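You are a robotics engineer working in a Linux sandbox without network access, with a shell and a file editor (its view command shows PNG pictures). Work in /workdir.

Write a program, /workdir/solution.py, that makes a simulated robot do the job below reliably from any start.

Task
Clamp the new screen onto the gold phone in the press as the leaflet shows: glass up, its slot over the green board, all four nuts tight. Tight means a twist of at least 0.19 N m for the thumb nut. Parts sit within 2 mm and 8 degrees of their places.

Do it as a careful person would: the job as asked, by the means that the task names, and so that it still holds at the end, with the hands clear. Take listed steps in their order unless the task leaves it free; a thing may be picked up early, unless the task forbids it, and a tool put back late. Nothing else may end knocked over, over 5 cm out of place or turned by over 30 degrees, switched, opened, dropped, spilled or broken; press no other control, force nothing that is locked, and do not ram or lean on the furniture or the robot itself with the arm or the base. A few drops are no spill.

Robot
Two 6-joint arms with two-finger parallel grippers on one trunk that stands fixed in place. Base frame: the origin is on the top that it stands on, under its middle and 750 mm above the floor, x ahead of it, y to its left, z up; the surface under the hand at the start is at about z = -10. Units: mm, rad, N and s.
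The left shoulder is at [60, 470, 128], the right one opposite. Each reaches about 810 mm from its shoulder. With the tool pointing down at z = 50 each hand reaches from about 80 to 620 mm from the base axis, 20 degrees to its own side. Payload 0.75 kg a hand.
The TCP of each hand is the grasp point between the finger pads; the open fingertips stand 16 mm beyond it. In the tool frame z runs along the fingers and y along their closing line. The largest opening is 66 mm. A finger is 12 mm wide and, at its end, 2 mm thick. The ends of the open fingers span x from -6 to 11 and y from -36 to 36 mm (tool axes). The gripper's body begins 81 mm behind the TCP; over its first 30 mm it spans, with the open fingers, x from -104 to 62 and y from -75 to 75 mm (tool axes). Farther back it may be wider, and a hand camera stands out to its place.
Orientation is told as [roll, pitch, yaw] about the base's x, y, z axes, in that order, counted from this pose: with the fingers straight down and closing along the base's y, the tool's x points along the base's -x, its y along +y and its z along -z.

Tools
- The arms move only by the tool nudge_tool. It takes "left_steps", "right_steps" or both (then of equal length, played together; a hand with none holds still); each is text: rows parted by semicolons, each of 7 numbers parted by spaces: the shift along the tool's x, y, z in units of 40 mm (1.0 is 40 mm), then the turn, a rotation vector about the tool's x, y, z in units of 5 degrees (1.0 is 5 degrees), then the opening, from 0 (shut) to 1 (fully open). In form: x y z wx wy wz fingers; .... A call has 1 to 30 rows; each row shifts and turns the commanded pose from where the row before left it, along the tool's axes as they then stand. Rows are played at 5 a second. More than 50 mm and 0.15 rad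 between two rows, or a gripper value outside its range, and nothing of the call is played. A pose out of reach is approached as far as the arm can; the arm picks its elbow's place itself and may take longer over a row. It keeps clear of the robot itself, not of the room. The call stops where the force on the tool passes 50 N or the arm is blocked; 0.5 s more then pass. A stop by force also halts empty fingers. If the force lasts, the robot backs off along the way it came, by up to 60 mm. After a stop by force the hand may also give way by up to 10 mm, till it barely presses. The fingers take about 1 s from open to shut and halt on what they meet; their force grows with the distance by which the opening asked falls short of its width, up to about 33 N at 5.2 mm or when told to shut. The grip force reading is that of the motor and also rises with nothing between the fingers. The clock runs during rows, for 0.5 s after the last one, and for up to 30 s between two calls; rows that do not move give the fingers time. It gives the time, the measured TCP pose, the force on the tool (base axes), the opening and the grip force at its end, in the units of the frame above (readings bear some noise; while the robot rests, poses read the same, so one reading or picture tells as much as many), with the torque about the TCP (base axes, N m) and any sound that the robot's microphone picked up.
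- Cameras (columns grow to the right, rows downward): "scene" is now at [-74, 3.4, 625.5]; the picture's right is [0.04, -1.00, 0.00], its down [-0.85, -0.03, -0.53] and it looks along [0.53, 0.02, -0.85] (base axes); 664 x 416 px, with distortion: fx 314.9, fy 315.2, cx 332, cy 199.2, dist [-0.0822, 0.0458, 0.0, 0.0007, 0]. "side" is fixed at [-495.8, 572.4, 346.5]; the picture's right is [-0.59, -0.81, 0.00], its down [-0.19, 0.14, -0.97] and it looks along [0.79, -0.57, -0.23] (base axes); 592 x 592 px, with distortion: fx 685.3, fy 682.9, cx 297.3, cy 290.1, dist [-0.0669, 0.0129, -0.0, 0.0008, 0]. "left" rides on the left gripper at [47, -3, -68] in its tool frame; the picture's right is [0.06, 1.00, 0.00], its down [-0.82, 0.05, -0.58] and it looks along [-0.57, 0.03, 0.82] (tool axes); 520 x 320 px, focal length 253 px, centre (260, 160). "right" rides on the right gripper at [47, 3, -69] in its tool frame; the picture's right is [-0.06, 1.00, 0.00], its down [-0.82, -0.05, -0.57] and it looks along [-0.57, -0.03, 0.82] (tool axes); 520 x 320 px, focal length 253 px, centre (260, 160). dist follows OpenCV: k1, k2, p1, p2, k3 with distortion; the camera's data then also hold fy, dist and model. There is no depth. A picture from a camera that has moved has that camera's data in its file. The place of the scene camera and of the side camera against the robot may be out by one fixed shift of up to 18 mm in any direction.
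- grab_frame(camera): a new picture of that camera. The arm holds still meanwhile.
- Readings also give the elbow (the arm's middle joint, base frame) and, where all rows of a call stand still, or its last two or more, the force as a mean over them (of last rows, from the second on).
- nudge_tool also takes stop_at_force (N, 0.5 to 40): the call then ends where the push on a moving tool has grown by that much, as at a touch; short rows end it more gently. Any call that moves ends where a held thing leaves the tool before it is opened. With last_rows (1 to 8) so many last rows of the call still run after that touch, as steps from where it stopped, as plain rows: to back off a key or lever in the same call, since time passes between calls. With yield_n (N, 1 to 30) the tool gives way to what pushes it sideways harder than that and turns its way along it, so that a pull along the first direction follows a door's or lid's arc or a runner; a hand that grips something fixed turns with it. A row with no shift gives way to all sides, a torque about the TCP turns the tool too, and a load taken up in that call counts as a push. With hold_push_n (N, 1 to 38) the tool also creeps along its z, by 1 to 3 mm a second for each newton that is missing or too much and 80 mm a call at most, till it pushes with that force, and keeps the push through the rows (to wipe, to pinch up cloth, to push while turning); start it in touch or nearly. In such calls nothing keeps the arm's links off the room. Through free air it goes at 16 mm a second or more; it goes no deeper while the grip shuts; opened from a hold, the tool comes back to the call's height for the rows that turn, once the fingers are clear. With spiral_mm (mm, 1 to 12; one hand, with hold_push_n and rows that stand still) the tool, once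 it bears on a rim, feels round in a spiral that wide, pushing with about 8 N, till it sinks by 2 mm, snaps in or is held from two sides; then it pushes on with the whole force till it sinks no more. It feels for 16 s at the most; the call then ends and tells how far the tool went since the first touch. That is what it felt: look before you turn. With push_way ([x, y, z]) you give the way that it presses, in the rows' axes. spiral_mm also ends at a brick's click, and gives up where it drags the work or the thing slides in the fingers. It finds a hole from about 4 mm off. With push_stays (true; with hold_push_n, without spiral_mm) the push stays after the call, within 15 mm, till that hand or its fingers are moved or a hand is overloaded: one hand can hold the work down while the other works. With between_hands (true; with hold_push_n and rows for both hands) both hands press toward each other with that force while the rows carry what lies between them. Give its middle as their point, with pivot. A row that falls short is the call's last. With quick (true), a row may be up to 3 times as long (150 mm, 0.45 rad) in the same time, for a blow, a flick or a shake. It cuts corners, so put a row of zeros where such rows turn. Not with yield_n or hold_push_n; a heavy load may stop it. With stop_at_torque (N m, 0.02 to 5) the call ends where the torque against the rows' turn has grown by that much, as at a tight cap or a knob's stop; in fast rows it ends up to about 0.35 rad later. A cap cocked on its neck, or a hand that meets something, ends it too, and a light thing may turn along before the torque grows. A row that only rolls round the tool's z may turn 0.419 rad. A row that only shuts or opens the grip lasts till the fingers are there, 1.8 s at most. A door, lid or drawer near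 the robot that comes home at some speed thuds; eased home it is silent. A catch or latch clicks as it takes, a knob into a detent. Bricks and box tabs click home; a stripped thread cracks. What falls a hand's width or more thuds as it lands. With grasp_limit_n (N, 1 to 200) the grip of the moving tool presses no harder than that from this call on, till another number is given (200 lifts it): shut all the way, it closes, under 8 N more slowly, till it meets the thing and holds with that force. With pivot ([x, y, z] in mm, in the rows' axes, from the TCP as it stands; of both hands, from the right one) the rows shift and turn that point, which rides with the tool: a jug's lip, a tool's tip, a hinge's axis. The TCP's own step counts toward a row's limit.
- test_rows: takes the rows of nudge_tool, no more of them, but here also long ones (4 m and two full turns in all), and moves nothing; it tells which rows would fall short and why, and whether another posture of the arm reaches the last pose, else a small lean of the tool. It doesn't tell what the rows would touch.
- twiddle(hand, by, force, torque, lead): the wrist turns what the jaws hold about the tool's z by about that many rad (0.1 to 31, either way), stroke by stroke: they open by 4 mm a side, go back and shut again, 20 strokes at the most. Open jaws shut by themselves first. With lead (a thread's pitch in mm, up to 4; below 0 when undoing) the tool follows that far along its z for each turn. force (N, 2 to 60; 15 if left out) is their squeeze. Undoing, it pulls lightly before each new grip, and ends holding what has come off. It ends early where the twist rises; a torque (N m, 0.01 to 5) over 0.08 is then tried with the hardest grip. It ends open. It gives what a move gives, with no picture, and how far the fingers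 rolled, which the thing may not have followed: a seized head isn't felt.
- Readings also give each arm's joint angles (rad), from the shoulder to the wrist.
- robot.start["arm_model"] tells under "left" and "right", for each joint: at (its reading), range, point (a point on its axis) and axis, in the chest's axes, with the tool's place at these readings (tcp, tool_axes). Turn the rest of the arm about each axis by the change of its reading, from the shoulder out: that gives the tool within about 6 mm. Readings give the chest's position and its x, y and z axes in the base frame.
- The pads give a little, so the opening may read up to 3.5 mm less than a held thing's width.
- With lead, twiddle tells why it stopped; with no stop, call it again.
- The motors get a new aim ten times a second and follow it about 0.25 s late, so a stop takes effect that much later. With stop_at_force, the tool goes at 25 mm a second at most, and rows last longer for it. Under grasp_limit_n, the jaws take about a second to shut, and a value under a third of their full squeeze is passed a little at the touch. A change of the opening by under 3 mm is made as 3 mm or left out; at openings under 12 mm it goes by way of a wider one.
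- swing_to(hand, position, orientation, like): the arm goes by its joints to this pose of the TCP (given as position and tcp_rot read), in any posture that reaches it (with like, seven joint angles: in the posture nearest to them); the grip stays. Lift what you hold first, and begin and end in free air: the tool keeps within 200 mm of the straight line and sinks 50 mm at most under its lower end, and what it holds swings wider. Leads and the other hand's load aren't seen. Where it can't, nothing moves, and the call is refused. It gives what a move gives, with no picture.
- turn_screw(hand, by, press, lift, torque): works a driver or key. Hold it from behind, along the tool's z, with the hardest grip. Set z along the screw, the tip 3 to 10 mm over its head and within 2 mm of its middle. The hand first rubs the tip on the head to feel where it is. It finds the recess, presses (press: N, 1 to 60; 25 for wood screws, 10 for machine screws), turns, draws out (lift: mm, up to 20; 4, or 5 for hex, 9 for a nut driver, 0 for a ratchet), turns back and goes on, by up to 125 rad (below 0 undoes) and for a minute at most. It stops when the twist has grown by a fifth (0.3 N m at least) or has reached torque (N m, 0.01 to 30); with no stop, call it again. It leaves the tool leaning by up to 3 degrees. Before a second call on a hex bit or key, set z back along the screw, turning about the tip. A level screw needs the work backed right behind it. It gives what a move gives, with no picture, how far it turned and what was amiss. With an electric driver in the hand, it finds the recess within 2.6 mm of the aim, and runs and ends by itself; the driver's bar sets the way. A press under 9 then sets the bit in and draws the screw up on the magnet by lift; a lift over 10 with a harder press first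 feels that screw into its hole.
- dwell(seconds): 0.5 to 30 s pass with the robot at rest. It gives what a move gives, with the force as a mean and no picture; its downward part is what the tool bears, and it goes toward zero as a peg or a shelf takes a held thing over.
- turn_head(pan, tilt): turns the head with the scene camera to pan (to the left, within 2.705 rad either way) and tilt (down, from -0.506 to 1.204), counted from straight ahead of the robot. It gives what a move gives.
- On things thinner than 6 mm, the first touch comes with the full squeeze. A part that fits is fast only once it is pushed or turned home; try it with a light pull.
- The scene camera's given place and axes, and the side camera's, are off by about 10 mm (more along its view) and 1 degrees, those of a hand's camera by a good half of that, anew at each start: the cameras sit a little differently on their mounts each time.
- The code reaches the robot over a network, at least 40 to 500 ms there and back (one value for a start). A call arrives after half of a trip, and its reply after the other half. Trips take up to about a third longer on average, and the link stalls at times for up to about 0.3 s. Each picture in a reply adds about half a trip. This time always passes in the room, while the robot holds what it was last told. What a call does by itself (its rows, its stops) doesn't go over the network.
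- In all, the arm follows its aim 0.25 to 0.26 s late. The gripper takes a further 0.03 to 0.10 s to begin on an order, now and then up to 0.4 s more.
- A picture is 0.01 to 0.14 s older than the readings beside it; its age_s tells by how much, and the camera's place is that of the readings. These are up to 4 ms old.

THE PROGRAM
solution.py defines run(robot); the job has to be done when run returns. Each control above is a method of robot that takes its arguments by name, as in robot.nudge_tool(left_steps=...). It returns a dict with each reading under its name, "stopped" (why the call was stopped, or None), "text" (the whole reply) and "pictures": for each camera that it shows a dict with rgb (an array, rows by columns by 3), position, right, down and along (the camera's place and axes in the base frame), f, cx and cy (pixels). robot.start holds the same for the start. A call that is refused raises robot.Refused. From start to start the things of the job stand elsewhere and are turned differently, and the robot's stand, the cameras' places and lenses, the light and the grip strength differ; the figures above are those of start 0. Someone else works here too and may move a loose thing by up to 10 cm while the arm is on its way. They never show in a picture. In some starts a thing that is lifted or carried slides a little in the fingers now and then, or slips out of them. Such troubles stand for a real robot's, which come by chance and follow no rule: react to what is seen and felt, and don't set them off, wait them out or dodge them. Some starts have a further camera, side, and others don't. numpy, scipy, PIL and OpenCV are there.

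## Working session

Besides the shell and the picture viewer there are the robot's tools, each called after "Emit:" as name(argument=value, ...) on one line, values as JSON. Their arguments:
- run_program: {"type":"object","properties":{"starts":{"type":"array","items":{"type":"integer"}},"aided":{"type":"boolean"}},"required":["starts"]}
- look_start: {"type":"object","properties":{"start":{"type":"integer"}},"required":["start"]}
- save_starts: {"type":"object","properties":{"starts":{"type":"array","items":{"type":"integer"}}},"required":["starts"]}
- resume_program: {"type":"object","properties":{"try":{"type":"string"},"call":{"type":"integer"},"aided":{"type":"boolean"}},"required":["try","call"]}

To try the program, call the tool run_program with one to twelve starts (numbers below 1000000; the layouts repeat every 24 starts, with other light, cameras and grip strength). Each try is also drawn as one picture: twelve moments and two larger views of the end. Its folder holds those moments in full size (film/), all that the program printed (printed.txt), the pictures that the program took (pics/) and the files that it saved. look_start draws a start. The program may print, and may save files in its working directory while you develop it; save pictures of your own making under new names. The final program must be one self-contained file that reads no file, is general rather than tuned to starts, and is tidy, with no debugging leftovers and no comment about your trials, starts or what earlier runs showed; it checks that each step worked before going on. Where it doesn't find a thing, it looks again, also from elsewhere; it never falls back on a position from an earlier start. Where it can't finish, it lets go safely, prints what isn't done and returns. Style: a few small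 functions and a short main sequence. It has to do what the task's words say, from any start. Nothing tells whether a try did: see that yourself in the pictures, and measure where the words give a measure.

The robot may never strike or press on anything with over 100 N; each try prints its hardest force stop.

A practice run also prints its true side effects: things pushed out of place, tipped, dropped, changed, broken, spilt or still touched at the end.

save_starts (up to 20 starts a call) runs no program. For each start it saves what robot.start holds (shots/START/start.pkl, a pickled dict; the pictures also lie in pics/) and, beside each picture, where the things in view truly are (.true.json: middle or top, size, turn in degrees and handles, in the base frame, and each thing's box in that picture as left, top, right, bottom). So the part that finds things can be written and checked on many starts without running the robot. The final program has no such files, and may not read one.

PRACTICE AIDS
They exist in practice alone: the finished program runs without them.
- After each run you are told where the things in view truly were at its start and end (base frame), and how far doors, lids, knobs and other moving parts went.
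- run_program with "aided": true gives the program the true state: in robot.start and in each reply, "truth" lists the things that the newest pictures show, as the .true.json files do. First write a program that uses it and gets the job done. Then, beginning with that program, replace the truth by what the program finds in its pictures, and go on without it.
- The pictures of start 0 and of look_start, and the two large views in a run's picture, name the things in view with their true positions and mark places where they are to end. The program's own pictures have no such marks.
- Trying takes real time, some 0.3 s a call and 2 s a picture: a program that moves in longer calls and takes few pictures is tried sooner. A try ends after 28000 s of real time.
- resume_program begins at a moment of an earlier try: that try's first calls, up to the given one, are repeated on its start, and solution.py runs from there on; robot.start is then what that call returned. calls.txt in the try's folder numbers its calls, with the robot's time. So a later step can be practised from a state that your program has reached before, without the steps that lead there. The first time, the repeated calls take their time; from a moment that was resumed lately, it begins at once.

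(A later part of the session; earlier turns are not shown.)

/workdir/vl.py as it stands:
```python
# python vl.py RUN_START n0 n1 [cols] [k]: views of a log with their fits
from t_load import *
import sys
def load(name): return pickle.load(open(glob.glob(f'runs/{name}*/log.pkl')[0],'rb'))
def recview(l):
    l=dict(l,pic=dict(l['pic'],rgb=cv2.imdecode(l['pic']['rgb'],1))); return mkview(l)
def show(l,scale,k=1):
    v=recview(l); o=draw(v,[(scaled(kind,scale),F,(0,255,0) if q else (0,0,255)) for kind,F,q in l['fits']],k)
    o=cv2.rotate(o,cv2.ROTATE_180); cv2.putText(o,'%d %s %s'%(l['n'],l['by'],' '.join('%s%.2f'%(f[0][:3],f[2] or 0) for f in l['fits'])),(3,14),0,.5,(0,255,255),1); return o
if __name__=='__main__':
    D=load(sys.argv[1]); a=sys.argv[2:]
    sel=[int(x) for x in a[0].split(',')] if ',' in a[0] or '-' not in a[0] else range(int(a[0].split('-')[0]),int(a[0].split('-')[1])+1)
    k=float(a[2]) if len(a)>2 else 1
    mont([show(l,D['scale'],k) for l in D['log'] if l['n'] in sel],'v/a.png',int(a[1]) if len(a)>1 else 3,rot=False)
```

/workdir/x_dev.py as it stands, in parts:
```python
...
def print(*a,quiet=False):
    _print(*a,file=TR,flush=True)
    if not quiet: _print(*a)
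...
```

```bash
cd /workdir; cat runs/018_start17/trace.txt | cut -c1-110 | grep -v "grip 6[56]" | sed -n '1,125p' | grep -v "move z98\|File\|~~"; python vl.py 018 398-414 3 1
```

```text
step 9 plate call 321 t 96
   321 plate [ 444. -459.] q0.99 right 0 cost 1.8 
      324 move z45.1 [-0.8 -0.2  0.  -0.  -0.  -0.1] F [ 1.7 -0.3  3.4]
      325 move z20.1 [-0.7 -0.9  0.5 -0.2 -0.  -0. ] F [1.7 0.2 2.8]
      326 refit plate 0.93 [ 0.6  0.2  0.2 -0.   0.  -0.1] z3.5
      328 trim [-1.3 -0.8] -> [-0.8  0.2]
      329 pick z2.5 [ 2.2 -0.4  1.8 -0.1 -0.3  0. ] F [ 0.2 -0.5  3.6]
      330 refit plate 0.92 [ 0.2  0.6 -0.6  0.1 -0.1 -0.1] z3.0
      331 grip 60.8 29.4
      332 move z29.3 [ 3.1  0.2 -0.8  0.  -0.1 -0. ] F [ 0.4 -0.1 -8.2]
      333 load 0.98 [-1.3 -0.5 -1.2] pitch 0.8
      334 move z99.3 [ 2.9 -3.  -7.5 -1.7 -0.7 -0.3] F [ -6.5 -11.3  -3.8]
      335 load 0.93 [-1.1 -0.5 -1.2] pitch 0.9
      335 refit press 0.79 [-1.5  1.  -1.2  0.  -0.1 -0. ] z-0.9
      336 move z77.0 [ 1.1 -2.5 -2.4 -0.6 -0.4 -0.2] F [ 3.2  5.5 -0.8]
      337 move z46.7 [-0.9  1.9  0.1  0.2  0.2 -0.1] F [0.2 1.5 0.9]
      338 load 0.93 [-1.8 -0.5 -1.1] pitch 0.6
      338 refit press 0.80 [ 1.1 -1.1  1.1 -0.2  0.1  0. ] z0.2
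      340 trim [-2.2  2.1] -> [-0.6 -0.1]
      341 lower z40.1 [ 0.1  0.1  0.7  0.1 -0.1 -0. ] F [0.2 1.9 0.3]
      342 lower z32.6 [ 0.8  0.8  3.8  0.2 -0.2 -0. ] F [0.9 0.9 3.7]
      344 move z82.0 [ 2.1  3.2  6.3  0.5 -0.5  0.4] F [-1.3  0.8 -4.7]
      346 refit plate 0.95 [-0.5 -0.4 -0.1 -0.   0.   0.2] z34.3
step 10 bar call 346 t 130
   346 bar [ 395. -299.] q0.92 right 0 cost 1.1 
      349 move z45.0 [ 2.1 -1.   1.6 -0.2 -0.2 -0. ] F [ 1.9 -0.8  3.1]
      350 move z17.2 [ 0.8  0.2 -1.9  0.1 -0.1 -0.2] F [1.1 0.4 2.9]
      351 refit bar 0.88 [ 0.3  0.1 -0.1  0.1  0.  -0.1] z0.5
      352 pick z-0.5 [ 0.1  0.5  3.5  0.1 -0.   0.3] F [-0.6 -0.6 11.2]
      353 refit bar 0.84 [ 0.1  0.1  0.2  0.2  0.  -0. ] z0.7
      354 grip 18.2 29.4
      355 move z27.8 [ 0.2  1.2 -0.2  0.2 -0.3 -0. ] F [ 0.6 -0.3 -5.2]
      356 load 0.82 [-3.8 -0.6 -2. ] pitch -0.5
      358 move z100.0 [ 0.7 -2.3 -4.6 -0.7 -0.3  0.5] F [ -6.2 -13.4  -2.6]
      359 load 0.91 [-3.7 -0.6 -1.5] pitch 0.5
      359 refit press 1.00 [ 0.   0.1 -0.  -0.  -0.1 -0.1] z0.2
      360 move z95.9 [-0.6 -1.3 -3.1 -0.6 -0.  -0.1] F [ 7.4 14.4  0.1]
      361 move z80.9 [-0.7  0.2 -2.7 -0.3  0.2 -0.3] F [-0.5  1.6  2.8]
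      362 load 0.91 [-3.5 -0.6 -1.5] pitch 0.5
      362 refit press 1.00 [ 0.  -0.1 -0.1 -0.  -0.1  0. ] z0.1
      363 lower z68.4 [ 0.8 -0.8  0.  -0.1 -0.1 -0.1] F [-1.2 -3.   1.9]
      364 lower z55.9 [ 1.  -0.7  0.9  0.3 -0.3  0. ] F [1.  1.6 1.9]
      365 lower z43.5 [ 1.5 -0.5  2.2  0.3 -0.3 -0. ] F [-2.3 -6.1  3.5]
      366 grip 30.7 0.0
      367 move z82.0 [ 0.8  2.1  4.9  0.8 -0.6  0.2] F [ 0.5  0.6 -4.8]
      369 refit bar 0.79 [-1.8 -0.3 -0.5  0.  -0.   0.2] z44.4
step 11 bar call 369 t 173
   369 bar [ 463. -177.] q0.81 right 0 cost 1.4 
      373 move z45.0 [ 0.1 -1.4 -0.4 -0.4 -0.2  0.2] F [1.4 0.7 4.1]
      374 move z18.1 [-1.5  0.3 -0.4  0.1  0.2 -0.1] F [1.4 0.5 3.1]
      375 refit bar 0.91 [ 0.2 -0.   0.2  0.1  0.  -0. ] z1.6
      377 trim [-1.9  0.6] -> [-1.1  0.1]
      378 pick z0.6 [ 1.5  0.2  2.5  0.1 -0.3 -0. ] F [-1.2  1.3  5. ]
      379 refit bar 0.84 [ 0.3  0.  -0.1  0.2  0.   0.1] z1.5
      380 grip 18.2 30.3
      381 move z28.1 [ 2.5  1.8  5.2  0.3 -0.6  0.2] F [-0.8  0.4 -6.4]
      382 load 0.84 [-4.1 -0.5 -1.4] pitch -1.4
      384 move z99.6 [ 1.  -5.1 -3.  -1.  -0.1  0.1] F [ 0.4 -1.1 -1.7]
      385 load 0.89 [-3.9 -0.6 -1.2] pitch 0.0
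      385 refit press 1.00 [-0.9  0.3  0.2 -0.  -0.1  0.1] z0.3
      386 move z95.7 [-0.   1.  -0.3 -0.1 -0.3 -0.1] F [6.5 9.3 0.5]
      387 move z80.7 [-0.4  1.  -2.3  0.3 -0.1 -0.3] F [-0.5  1.   2.3]
      388 load 0.89 [-3.4 -0.6 -1.3] pitch 0.2
      388 refit press 1.00 [-0.  -0.1  0.1 -0.  -0.1 -0. ] z0.4
      390 trim [-0.1  1.4] -> [-0.6 -1.1]
      392 trim [-0.6 -1.1] -> [-0.7 -1.2]
      394 trim [-0.7 -1.2] -> [1.1 1.1]
      396 trim [1.1 1.1] -> [ 0.6 -0.3]
      397 lower z68.5 [ 0.8  0.6  3.2  0.2 -0.3 -0.1] F [0.1 1.3 3.2]
      398 lower z56.1 [ 0.5  0.2  2.8  0.2 -0.1 -0.1] F [-0.2  2.4  2. ]
      399 lower z43.7 [ 1.4 -0.3  3.4  0.1 -0.2 -0.1] F [0.2 0.9 3.2]
      400 grip 31.0 0.1
      401 move z82.0 [ 0.4  2.1  5.7  0.7 -0.4  0. ] F [ 0.1 -1.  -5.6]
      403 refit bar 0.74 [ 1.   0.  -0.3  0.  -0.   0. ] z44.9
step 12 washer call 403 t 217
   403 washer [432. -55.] q0.99 right 0 cost 0.3 
      406 move z45.0 [-2.4 -2.4 -6.3 -0.7  0.4  0. ] F [1.6 1.6 3.3]
      407 move z13.4 [ 0.4  0.4  0.6  0.1 -0.3  0.1] F [1.  0.4 2.6]
      408 refit washer 0.95 [-0.  -0.7  0.4  0.  -0.   0.3] z1.5
      409 pick z0.5 [ 1.   0.4  1.8 -0.  -0.1 -0. ] F [-1.1  0.9  5.1]
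      410 refit washer 0.95 [-0.1 -0.2  0.5 -0.   0.  -0.1] z2.0
      412 trim [1.  1.9] -> [0.3 1.1]
      413 grip 18.6 30.2
^^^^^^^^^^^^^^^^^
    o=old(*a,**k)
    self.play(aims + aims[-1:] * 3, **options)
    self.note(self.robot.nudge_tool(**{self.name + "_steps": self.rows(part)}, **options))
    s.n+=1; o=getattr(s.r,k)(**a); G['clock']=o.get('clock'); CALLS.append((s.n,k,a,{x:y for x,y in o.items() 
Refused: row 1 steps farther than a row can; nothing moved

end: fitted 12 call 414 t 229 clock 772.7
```

View /workdir/v/a.png

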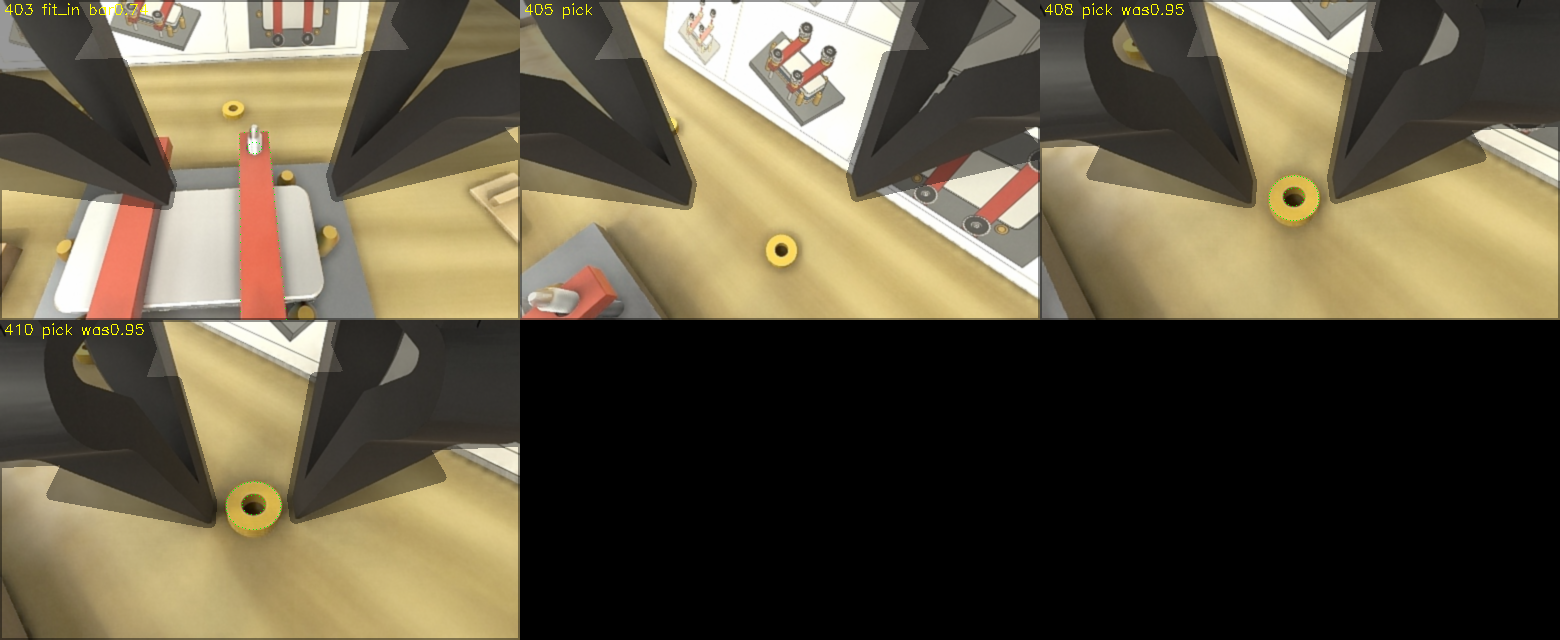

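```bash
cd /workdir; python - <<'E'
from vl import *
D=load('018')
for n,k,a,o in D['calls']:
    if n>=407 and k=='nudge_tool': print(n,a['right_steps'][:130],'\n   ',o['right_position'],o['right_tcp_rot'],o['right_joint angles'],o['right_width'],o['right_wrist_force'],o['stopped'])
print(D['moves'][-1]['lead']*1000, D['moves'][-1]['l0']*1000)
E
grep -n "File" runs/018_start17/trace.txt | head; tail -5 runs/018_start17/calls.txt
```

```text
407 -0.11291 0.06129 0.62423 -0.08303 -0.14448 -0.04100 0.50235; 0.00000 0.00000 -0.00000 0.00000 0.00000 -0.00000 0.50235; 0.00000 0. 
    [433.6, -67.3, 17.1] [-0.065, 0.047, 0.775] [0.845, 0.86, 0.0, 0.922, -0.063, 1.414, 0.079] 33.0 [1.0, 0.4, 2.6] None
409 -0.01239 0.02181 0.33111 -0.00331 -0.00013 -0.01911 0.50235; 0.00000 -0.00000 -0.00000 0.00000 0.00000 -0.00000 0.50235; 0.00000 - 
    [434.2, -67.0, 5.4] [-0.065, 0.047, 0.777] [0.845, 0.876, 0.0, 0.932, -0.063, 1.388, 0.079] 33.0 [-1.1, 0.9, 5.1] None
411 0.04758 -0.01688 -0.00030 0.03871 0.10919 -0.00570 0.50235; 0.00000 0.00000 0.00000 -0.00000 0.00000 0.00000 0.50235; 0.00000 0.00 
    [433.8, -67.7, 5.2] [-0.065, 0.053, 0.778] [0.845, 0.876, 0.0, 0.93, -0.063, 1.395, 0.077] 33.0 [-8.3, -7.7, 2.5] None
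413 -0.00000 0.00000 0.00000 0.00000 0.00000 -0.00000 0.00000; -0.00000 0.00000 0.00000 0.00000 0.00000 -0.00000 0.00000 
    [437.9, -72.4, 5.5] [-0.066, 0.055, 0.768] [0.834, 0.878, 0.0, 0.929, -0.063, 1.398, 0.075] 18.6 [-8.2, -10.5, 3.4] None
[-3.5  17.18 12.67  1.45 -1.5  -3.76] [-3.5  17.17 12.67  1.5  -1.5  -4.  ]
93:  File "solution.py", line 1151, in new
95:  File "solution.py", line 467, in push
98:  File "solution.py", line 454, in play
101:  File "solution.py", line 1140, in f
409 768.0 s nudge_tool
410 768.5 s grab_frame
411 770.3 s nudge_tool
412 770.9 s grab_frame
413 772.7 s nudge_tool
```

```bash
cd /workdir && wc -l src/*.py x_dev.py && cat src/a_core.py
```

```text
  507 src/a_core.py
   63 src/b_find.py
   89 src/c_calib.py
  165 src/d_world.py
  104 src/e_plan.py
  196 src/f_act.py
   88 x_dev.py
 1212 total
"""Clamp a new screen onto a phone in a screw press, in the order of the press's leaflet.

Lengths are in mm and angles in rad. Poses are 4 x 4 matrices. A part's frame lies at the middle of
its underside. A hand's frame lies between the fingertips, with z toward the wrist and x away from
the hand's camera. The kit's measures are nominal; their common scale is measured at each start.
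"""
from collections import namedtuple
from contextlib import suppress
from itertools import islice, product

import cv2
import numpy as np
from numpy import pi
from numpy.linalg import inv, norm
from scipy.linalg import block_diag
from scipy.optimize import least_squares
from scipy.spatial.transform import Rotation


class Trouble(Exception):
    """A step did not work out."""


# ---------------------------------------------------------------- poses

def pose(place=(0, 0, 0), turn=(0, 0, 0)):
    frame = np.eye(4)
    frame[:3, :3] = cv2.Rodrigues(np.array(turn, float))[0]
    frame[:3, 3] = place
    return frame


def level(place, yaw=0.0):
    return pose(place, (0, 0, yaw))


def from_axes(place, axes):
    return pose(place, Rotation.from_matrix(np.transpose(axes)).as_rotvec())


def twist(frame):
    return np.r_[frame[:3, 3], Rotation.from_matrix(frame[:3, :3]).as_rotvec()]


def apply(frame, points):
    return np.asarray(points) @ frame[:3, :3].T + frame[:3, 3]


def raised(frame, height):
    return pose((0, 0, height)) @ frame


def sized(frame, scale):
    return pose(frame[:3, 3] * (scale - 1)) @ frame


def bearing(vector):
    return np.arctan2(vector[1], vector[0])


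def wrapped(angle):
    return (angle + pi) % (2 * pi) - pi


def apart(a, b):
    return norm(a[:2, 3] - b[:2, 3])


def spread(*deviations):
    return np.diag(np.square(deviations))


# ---------------------------------------------------------------- shapes

DARK = np.array([-1, -1, -1]) / 3
GOLD = np.array([0.5, 0.3, -0.8])
BLUE = np.array([-0.5, -0.2, 0.7])
RED = np.array([0.8, -0.7, -0.1])
GREEN = np.array([-0.6, 0.8, -0.2])

DECK = 14
HOLES = [(68.5, 0), (50, 36), (50, -36), (-50, 36), (-50, -36), (-68.5, 0)]
STUDS = [(31, 48), (-31, -48), (31, -48), (-31, 48)]
STUD_TOP = 72
SLABS = {"phone": (124, 59, 8), "screen": (123.5, 58.5, 2.4), "pad": (123, 58, 6),
         "plate": (123, 58, 10), "bar": (122, 18, 10), "tray": (120, 74, 14), "press": (180, 124, DECK)}
ROUNDS = {"peg": [(9, 5.8), (30, 5.8), (36, 3.6)], "washer": [(0, 9.9), (6, 9.9)],
          "nut": [(3, 13), (12, 13)]}
PIN = 2.8
TOPPLED = pose((-20, 0, 6), (0, pi / 2, 0))
SLOPE = pose(turn=(0, -pi / 3, 0))


def block(xs, ys, zs):
    return np.stack(np.meshgrid(xs, ys, zs), -1).reshape(-1, 3)


def ring(x, y, z, radius, count=24):
    turn = np.arange(count) * 2 * pi / count
    return np.c_[x + radius * np.cos(turn), y + radius * np.sin(turn), np.full(count, z)]


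def oblong(length, width, z, radius=0.01, x=0.0):
    turn = (np.arange(4)[:, None] + np.linspace(0, 1, 5)).ravel() * pi / 2
    signs = np.repeat([(1, 1), (-1, 1), (-1, -1), (1, -1)], 5, axis=0)
    corners = signs * (length / 2 - radius, width / 2 - radius) + (x, 0)
    return np.c_[corners + radius * np.c_[np.cos(turn), np.sin(turn)], np.full(20, z)]


def edges(line, colour, count, closed=True):
    """Rows of point, tangent and the colour that the line's left side has more of."""
    line = np.vstack([line, line[:1]]) if closed else np.array(line, float)
    steps = np.diff(line, axis=0)
    ends = np.cumsum(norm(steps, axis=1))
    along = (np.arange(count) + 0.5) / count * ends[-1]
    index = np.searchsorted(ends, along)
    tangents = steps[index] / norm(steps[index], axis=1, keepdims=True)
    points = line[index + 1] - tangents * (ends[index] - along)[:, None]
    return np.c_[points, tangents, np.tile(colour, (count, 1))]


def silhouette(points, eye):
    """The points that bound a convex body, anticlockwise as the eye sees them."""
    back = (eye - points.mean(0)) / norm(eye - points.mean(0))
    across = np.cross((0.1, 1, 0.2), back)
    rays = (points - eye) / ((eye - points) @ back)[:, None]
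    plane = np.c_[rays @ across, rays @ np.cross(back, across)]
    return points[cv2.convexHull(np.float32(plane * 1000), returnPoints=False).ravel()]


def body(kind):
    if kind == "toppled peg":
        return apply(TOPPLED, np.vstack([body("peg"), ring(0, 0, 0, PIN)]))
    if kind in ROUNDS:
        return np.vstack([ring(0, 0, z, radius) for z, radius in ROUNDS[kind]])
    length, width, height = SLABS[kind]
    return np.vstack([oblong(length, width, z, 8 if 50 < width < 60 else 1) for z in (0, height)])


def press_edges(eye):
    rim = edges(oblong(180, 124, DECK), BLUE, 120)
    rim[np.cross(eye - rim[:, :3], rim[:, 3:6])[:, 2] > 0, 6:] -= 0.7 * DARK
    found = [rim, edges(oblong(116, 52, DECK + 2), DARK, 60)]
    found += [edges(ring(x, y, DECK, 2.95), DARK, 10) for x, y in HOLES]
    for x, y in STUDS:
        side = np.cross((0, 0, 1), eye - (x, y, 0))
        side *= 4.05 / norm(side)
        low, high = np.array([x, y, DECK + 35]), np.array([x, y, DECK + 47])
        found += [edges([low + side, high + side], -DARK, 5, False),
                  edges([high - side, low - side], -DARK, 5, False)]
    return found


def peg_edges(eye):
    pin = edges(silhouette(np.vstack([ring(0, 0, z, PIN) for z in (0.5, 9)]), eye), GOLD, 20)
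    points = pin[:, :3]
    crossing = points + (eye - points) * (9 - points[:, 2:]) / np.maximum(eye[2] - points[:, 2:], 1e-6)
    return [edges(silhouette(body("peg"), eye), GOLD, 48),
            pin[(points[:, 2] < 8) & (norm(crossing[:, :2], axis=1) > 6.5)]]


def outline(kind, eye):
    """The edges of a thing that an eye in its frame sees."""
    if kind == "press":
        return np.vstack(press_edges(eye))
    if kind == "peg":
        return np.vstack(peg_edges(eye))
    if kind == "toppled peg":
        rows = outline("peg", apply(inv(TOPPLED), eye))
        return np.c_[apply(TOPPLED, rows[:, :3]), rows[:, 3:6] @ TOPPLED[:3, :3].T, rows[:, 6:]]
    if kind == "leaflet":
        line = apply(SLOPE, [(150, 210, 0), (0, 210, 0), (0, -210, 0), (150, -210, 0)])
        return edges(line, BLUE - DARK, 70, False)
    top = body(kind)[:, 2].max()
    face = body(kind)[body(kind)[:, 2] == top]
    if kind == "washer":
        found = [edges(face, GOLD - DARK, 48), edges(ring(0, 0, top, 4.1), DARK, 16)]
    elif kind == "nut":
        found = [edges(silhouette(body(kind), eye), DARK + BLUE, 48), edges(ring(0, 0, top, 4.1), DARK, 12)]
    elif kind == "phone":
        found = [edges(oblong(118, 54, top, 6), 0.6 * DARK + BLUE, 60),
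                 edges(oblong(67.5, 40.2, top, 1, -11.6), DARK, 32),
                 edges(oblong(22.7, 43.5, top, x=43.2), GREEN, 32)]
    elif kind == "screen":
        found = [edges(face, BLUE - DARK, 60), edges(oblong(92, 51.5, top), DARK, 60),
                 edges(oblong(2.6, 19, top, 1.2, 53.8), DARK, 14)]
    elif kind == "bar":
        found = [edges(silhouette(body(kind), eye), RED, 70)]
        found += [edges(ring(x, 0, top, 4.1), DARK, 12) for x in (-48, 48)]
    elif kind == "tray":
        found = [edges(face, -DARK, 50)]
        found += [edges(ring(x, y, top, 3.5), DARK, 6) for x in (-42, 0, 42) for y in (-21, 21)]
    else:
        found = [edges(face, BLUE - 0.4 * DARK * (kind == "plate"), 90)]
    return np.vstack(found)


def finger_corners(width, side, up):
    """A finger's section, up from its tip: near outer, near inner, far inner and far outer corner."""
    near, far = -8.25 - 0.2 * up, 1.7 + 0.362 * up
    inner, outer = side * (width / 2 + 0.1 * up), side * (width / 2 + 1.65 + 0.436 * up)
    return np.array([(near, outer, up), (near, inner, up), (far, inner, up), (far, outer, up)])


def finger_edges(width):
    found = []
    for side in (1, -1):
        tip, root = finger_corners(width, side, 0), finger_corners(width, side, 36)
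        for line, count in (([root[0], tip[0]], 24), (tip[1:3], 10), ([tip[2], root[2]], 24)):
            found.append(edges(line[::side], DARK, count, False))
    return np.vstack(found)


# ---------------------------------------------------------------- pictures

EDGE_BIAS = 0.25


class View:
    """A picture with the pose of its camera."""

    def __init__(self, picture, camera):
        self.rgb = cv2.GaussianBlur(np.float32(picture["rgb"]), (0, 0), 0.7) + 12
        self.log = np.log(self.rgb)
        self.camera = camera
        self.focal = np.array([picture["f"], picture.get("fy", picture["f"])])
        self.centre = np.array([picture["cx"], picture["cy"]]) - 0.5
        self.lens = picture.get("dist", (0, 0))
        self.free = np.zeros(self.rgb.shape[:2], np.float32)
        self.free[2:-2, 2:-2] = 1

    @property
    def eye(self):
        return self.camera[:3, 3]

    def pixels(self, points):
        local = apply(inv(self.camera), points)
        flat = local[..., :2] / np.maximum(local[..., 2:], 1)
        square = np.minimum((flat ** 2).sum(-1, keepdims=True), 2)
        return flat * (1 + self.lens[0] * square + self.lens[1] * square ** 2) * self.focal + self.centre

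    @staticmethod
    def read(image, pixels):
        """The image's values at these pixels; zero outside it."""
        spots = np.float32(pixels).reshape(-1, 2)
        padded = np.resize(spots, (len(spots) // 512 + 1, 512, 2))
        values = cv2.remap(image, padded, None, cv2.INTER_LINEAR).reshape(-1, *image.shape[2:])
        return values[:len(spots)].reshape(pixels.shape[:-1] + image.shape[2:])

    def hide(self, points):
        """Leaves what lies behind this convex body out of all fits."""
        hull = cv2.convexHull(np.int32(np.clip(self.pixels(points), -9999, 9999)))
        cv2.fillConvexPoly(self.free, hull, 0)
        cv2.polylines(self.free, [hull], True, 0, 7)

    def edge_gaps(self, spots, normals, colours, reach):
        """How far along each normal an edge lies, which spots are in view and which have an edge."""
        steps = np.arange(-reach - 1, reach + 1.1, 0.5)
        strip = self.read(self.rgb, spots[:, None] + steps[:, None] * normals[:, None])
        slope = (strip[:, :-2] - strip[:, 2:]) / (strip.mean(1, keepdims=True) + 1)
        strength, steps = np.einsum("nsc,nc->ns", slope, colours), steps[1:-1]
        low, mid, high = strength[:, :-2], strength[:, 1:-1], strength[:, 2:]
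        peaks = mid * (mid >= low) * (mid >= high) * np.exp(-0.5 * (steps[1:-1] / reach) ** 2)
        best = np.arange(len(spots)), peaks.argmax(1)
        shift = (low - high)[best] / np.minimum((low - 2 * mid + high)[best], -1e-9) / 4
        gaps = steps[1:-1][best[1]] + np.clip(shift, -0.5, 0.5)
        seen = self.read(self.free, spots) > 0.99
        return gaps, seen, seen & (peaks[best] > 0.02)

    def fit(self, shape, guess, doubt, slop, about=None):
        """The pose near the guess at which a shape's edges meet the picture's.

        doubt is the guess's covariance as a twist in its own frame, or in the frame `about`; slop is
        how far its edges may lie from their places. Also gives the share of the edges in view that
        are met, and the doubt that is left.
        """
        about = guess if about is None else about
        inside, prior, state = inv(about) @ guess, block_diag(inv(doubt), EDGE_BIAS ** -2), np.zeros(7)
        widest = max(slop * self.focal[0] / norm(self.eye - guess[:3, 3]), 2.5)

        def placed(x):
            return about @ pose(x[:3], x[3:6]) @ inside

        for reach in [*np.geomspace(widest, 2, 2 + int(2.5 * np.log(widest / 2))), 2]:
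            rows = shape(apply(inv(placed(state)), self.eye))
            spots = self.pixels(apply(placed(state), rows[:, :3]))
            along = self.pixels(apply(placed(state), rows[:, :3] + 0.1 * rows[:, 3:6])) - spots
            normals = along[:, ::-1] * (-1, 1) / (norm(along, axis=1, keepdims=True) + 1e-9)
            gaps, seen, found = self.edge_gaps(spots + state[6] * normals, normals, rows[:, 6:], reach)
            moved = [self.pixels(apply(placed(state + step), rows[:, :3])) for step in np.eye(7)[:6] * 1e-4]
            slopes = np.c_[((moved - spots) * normals).sum(-1).T * 1e4, np.ones(len(rows))]
            step = np.zeros(7)
            for _ in range(8):
                weights = found / (1 + ((gaps - slopes @ step) * 4 / reach) ** 2)
                weights *= 4 * min(1, 30 / (weights.sum() + 1))
                left = inv(slopes.T * weights @ slopes + prior)
                step = left @ (slopes.T * weights @ gaps - prior @ state)
            state += step
        met = found & (abs(gaps - slopes @ step) < 0.9)
        return placed(state), met.sum() / max(seen.sum(), 20, 0.1 * len(rows)), left[:6, :6]

    def match(self, shape, eye, places, yaws, gap):
        """Scores a shape, seen from this eye, at many level poses by the contrast across its edges."""
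        rows = shape(eye)
        inward = np.cross(eye - rows[:, :3], rows[:, 3:6])
        inward *= gap / norm(inward, axis=1, keepdims=True)
        pairs = np.array([rows[:, :3] + inward, rows[:, :3] - inward])
        scores, chosen = np.zeros(len(places)), np.arange(len(places))
        for stride in (5, 1):
            x, y, z = np.moveaxis(pairs[:, ::stride], -1, 0)
            for part in np.array_split(chosen, len(chosen) // 4000 + 1):
                cos, sin = np.cos(yaws[part, None, None]), np.sin(yaws[part, None, None])
                turned = np.stack([cos * x - sin * y, sin * x + cos * y, z + 0 * cos], -1)
                spots = self.pixels(turned + places[part, None, None])
                values, seen = self.read(self.log, spots), self.read(self.free, spots).min(1) > 0.99
                contrast = np.tanh(((values[:, 0] - values[:, 1]) * rows[::stride, 6:]).sum(-1) / 0.2)
                scores[part] = (contrast * seen).sum(1) / np.maximum(seen.sum(1), 0.7 * x.shape[1])
            chosen = np.argsort(-scores)[:1500] if stride > 1 else chosen[np.argsort(-scores[chosen])]
        return [(level(places[index], yaws[index]), scores[index]) for index in chosen]


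# ---------------------------------------------------------------- arms

TIPS = pose((0, 0, 16), (0, pi, 0))
MOUNTS = {"left": pose((46.2, -3.08, -68.62), (-0.4901, -0.4617, 1.4593)),
          "right": pose((46.1, 2.78, -67.53), (-0.4689, -0.4979, 1.5741))}
FULL_OPENING = 66
WRIST = (0, 0, 216)
SPAN = 599


def hide_fingers(view, hand, width):
    for side in (1, -1):
        corners = [finger_corners(width, side, up) for up in (0, 45)]
        view.hide(apply(hand, np.vstack(corners + [corners[1] + (-8, 0, 5)])))
        view.hide(apply(hand, block((-22, 16), side * (width / 2 + np.array([8, 34])), (56, 85))))


def camera_of(picture):
    return from_axes(picture["position"], [picture[axis] for axis in ("right", "down", "along")])


class Arm:
    """An arm with the errors of its joints' zeros and of its camera's mount taken out."""

    def __init__(self, robot, name):
        model, used = robot.start["arm_model"][name], [0, 1, 3, 4, 5, 6]
        chest = np.array(robot.start["chest position"])
        self.robot, self.name, self.side = robot, name, 1 if name == "left" else -1
        self.zero, self.axes = np.array(model["at"])[used], np.array(model["axis"])[used]
        self.axes /= norm(self.axes, axis=1, keepdims=True)
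        self.pivots = np.array(model["point"])[used] + chest
        self.home = from_axes(model["tcp"] + chest, model["tool_axes"]) @ TIPS
        self.mount = inv(TIPS) @ MOUNTS[name]
        self.limits = np.array(model["range"])[used]
        self.offsets, self.lead, self.opening = np.zeros(6), np.zeros(6), FULL_OPENING
        self.note(robot.start)

    def forward(self, joints):
        """The hand's pose at these joint angles, and its Jacobian."""
        frame, axes, pivots = np.eye(4), [], []
        for axis, pivot, angle in zip(self.axes, self.pivots, joints - self.zero):
            axes.append(frame[:3, :3] @ axis)
            pivots.append(apply(frame, pivot))
            frame = frame @ pose(pivot, axis * angle) @ pose(-pivot)
        frame = frame @ self.home
        return frame, np.c_[np.cross(axes, frame[:3, 3] - pivots), axes].T

    def solve(self, target, joints):
        for _ in range(30):
            frame, jacobian = self.forward(joints)
            step = np.linalg.solve(jacobian, np.r_[(target - frame)[:3, 3], twist(target @ inv(frame))[3:]])
            joints = joints + step / max(1, abs(step).max() / 0.3)
            if abs(step).max() < 1e-5:
                return joints
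        raise Trouble("a pose is out of the %s arm's reach" % self.name)

    def note(self, reply):
        place, angles = reply[self.name + "_position"], reply[self.name + "_tcp_rot"]
        tool = pose(place, Rotation.from_euler("xyz", angles).as_rotvec()) @ pose(turn=(0, pi, 0))
        self.joints = self.solve(tool @ TIPS, np.delete(reply[self.name + "_joint angles"], 2))
        self.width, self.reply = reply[self.name + "_width"], reply

    @property
    def hand(self):
        return self.forward(self.joints + self.offsets)[0]

    def outward(self, frame):
        """The way from the shoulder to the wrist with the hand at this pose."""
        return apply(frame, WRIST) - self.pivots[1]

    def within_reach(self, frame):
        """This pose, drawn toward the shoulder or pushed from it as far as the arm needs."""
        way = self.outward(frame)
        radius = np.clip(norm(way[:2]), 170, np.sqrt(max(SPAN ** 2 - way[2] ** 2, 0)))
        return pose((*way[:2] * (radius / norm(way[:2]) - 1), 0)) @ frame

    def posture(self, frame):
        """The motor angles that put the hand at this pose."""
        joints = self.solve(frame, np.array([bearing(self.outward(frame)), 0.4, 1.4, 0, 1.4, 0]))
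        return wrapped(joints - self.offsets)

    def reaches(self, frame):
        """Whether the arm can hold this pose clear of its joints' limits and of a straight wrist."""
        if norm(self.outward(frame)) > SPAN + 2 or norm(self.outward(frame)[:2]) < 120:
            return False
        try:
            joints = self.posture(frame)
        except Trouble:
            return False
        inside = (self.limits[:, 0] + 0.07 < joints) & (joints < self.limits[:, 1] - 0.07)
        return inside.all() and joints[2] > 0.3 and abs(joints[3]) < 1.7 and joints[4] > 0.4

    def viewpoint(self, point, height, back, swing=0.0):
        """A pose that shows a point between the fingers, from about this far above and back from it."""
        place = apply(level(point, bearing(point - self.pivots[1]) + swing), (-back, 0, height))
        for _ in range(4):
            way = point - place
            pitch = 0.4 - np.arctan2(norm(way[:2]), height)
            frame = self.within_reach(level(place, bearing(way)) @ pose(turn=(0, pitch, 0)))
            place = frame[:3, 3]
        return frame

    def slack(self):
        """How far each joint's command has to lead it before friction lets it move."""
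        stretch = (norm(self.outward(self.hand)[:2]) / 575) ** 2
        return np.array([3.5, 3 + 15 * stretch, 7 + 6 * stretch, 1.5, 1.5, 4]) / 1000

    def route(self, joints, target, pace):
        """Motor angles along a straight line; the wrist rolls the way that stays within its range."""
        start, goal = self.forward(joints + self.offsets)[0], self.posture(target)
        roll = goal[5] - joints[5]
        end = self.forward(np.r_[goal[:5], joints[5]] + self.offsets)[0]
        shift, turn = (end - start)[:3, 3], twist(inv(start) @ end)[3:]
        count = int(np.ceil(1.25 * max(norm(shift) / pace, (norm(turn) + abs(roll)) / 0.125) + 1e-9))
        path, joints = [], joints + self.offsets
        for share in np.arange(1, count + 1) / count:
            share -= np.sin(2 * pi * share) / (8 * pi)
            joints = self.solve(pose(shift * share) @ start @ pose(turn=turn * share), joints)
            path.append(joints - self.offsets + np.eye(6)[5] * roll * share)
        return path

    def rows(self, aims):
        tools = [self.forward(aim)[0] @ inv(TIPS) for aim in aims]
        steps = [twist(inv(a) @ b) / np.repeat([40, np.radians(5)], 3) for a, b in zip(tools, tools[1:])]
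        return "; ".join(" ".join("%.5f" % value for value in (*step, self.opening / FULL_OPENING))
                         for step in steps)

    def play(self, aims, **options):
        """Leads the joints' commands through these angles, from the present command on."""
        aims = [self.joints + self.lead] + aims
        for start in range(0, len(aims) - 1, 30):
            part = aims[start:start + 31]
            self.note(self.robot.nudge_tool(**{self.name + "_steps": self.rows(part)}, **options))
            self.lead = np.zeros(6) if self.reply["stopped"] else part[-1] - self.joints
            if self.reply["stopped"]:
                break

    def push(self, *targets, pace=35, **options):
        """Moves along straight lines, on which the hand may meet something."""
        slack, path, lead, aims = self.slack(), [self.joints], self.lead, []
        for target in targets:
            path += self.route(path[-1], target, pace)
        for step, joints in zip(np.diff(path, axis=0), path[1:]):
            lead = np.clip(lead + 8 * step, -slack, slack)
            aims.append(joints + lead)
        self.play(aims + aims[-1:] * 3, **options)
        return lead

    def move(self, *targets, pace=35):
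        """Moves through free air, where nothing but friction keeps the joints from their commands."""
        self.lead = self.push(*targets, pace=pace)
        if self.reply["stopped"]:
            raise Trouble("the %s arm was stopped: %s" % (self.name, self.reply["stopped"]))

    def travel(self, target, height):
        """Goes to a pose, crossing the table no lower than this height."""
        ends = [self.within_reach(raised(frame, height - frame[2, 3]))
                for frame in (self.hand, target) if frame[2, 3] < height - 5]
        self.move(*ends, target)

    def trim(self, target, point):
        """Brings a point of the hand's frame over its place at the target, by the wrist alone."""
        frame, jacobian = self.forward(self.joints + self.offsets)
        lever = frame[:3, :3] @ point
        slopes = (jacobian[:3] + np.cross(jacobian[3:].T, lever).T)[:2, 3:5]
        step = np.zeros(6)
        step[3:5] = np.linalg.solve(slopes, (apply(target, point) - apply(frame, point))[:2])
        lead = self.lead
        self.play([self.joints + lead + step] * 3)
        self.lead = lead
        self.snap()

    def grip(self, opening, **options):
        self.opening = min(opening, FULL_OPENING)
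        self.play([self.joints + self.lead] * 2, **options)

    def snap(self):
        """A picture from the hand; its camera's place also gives the finest reading of the joints."""
        picture = self.robot.grab_frame(camera=self.name)["pictures"][self.name]
        self.joints = self.solve(camera_of(picture) @ inv(MOUNTS[self.name]) @ TIPS, self.joints)
        return picture

    def look(self):
        view = View(self.snap(), self.hand @ self.mount)
        hide_fingers(view, self.hand, self.width)
        return view
```

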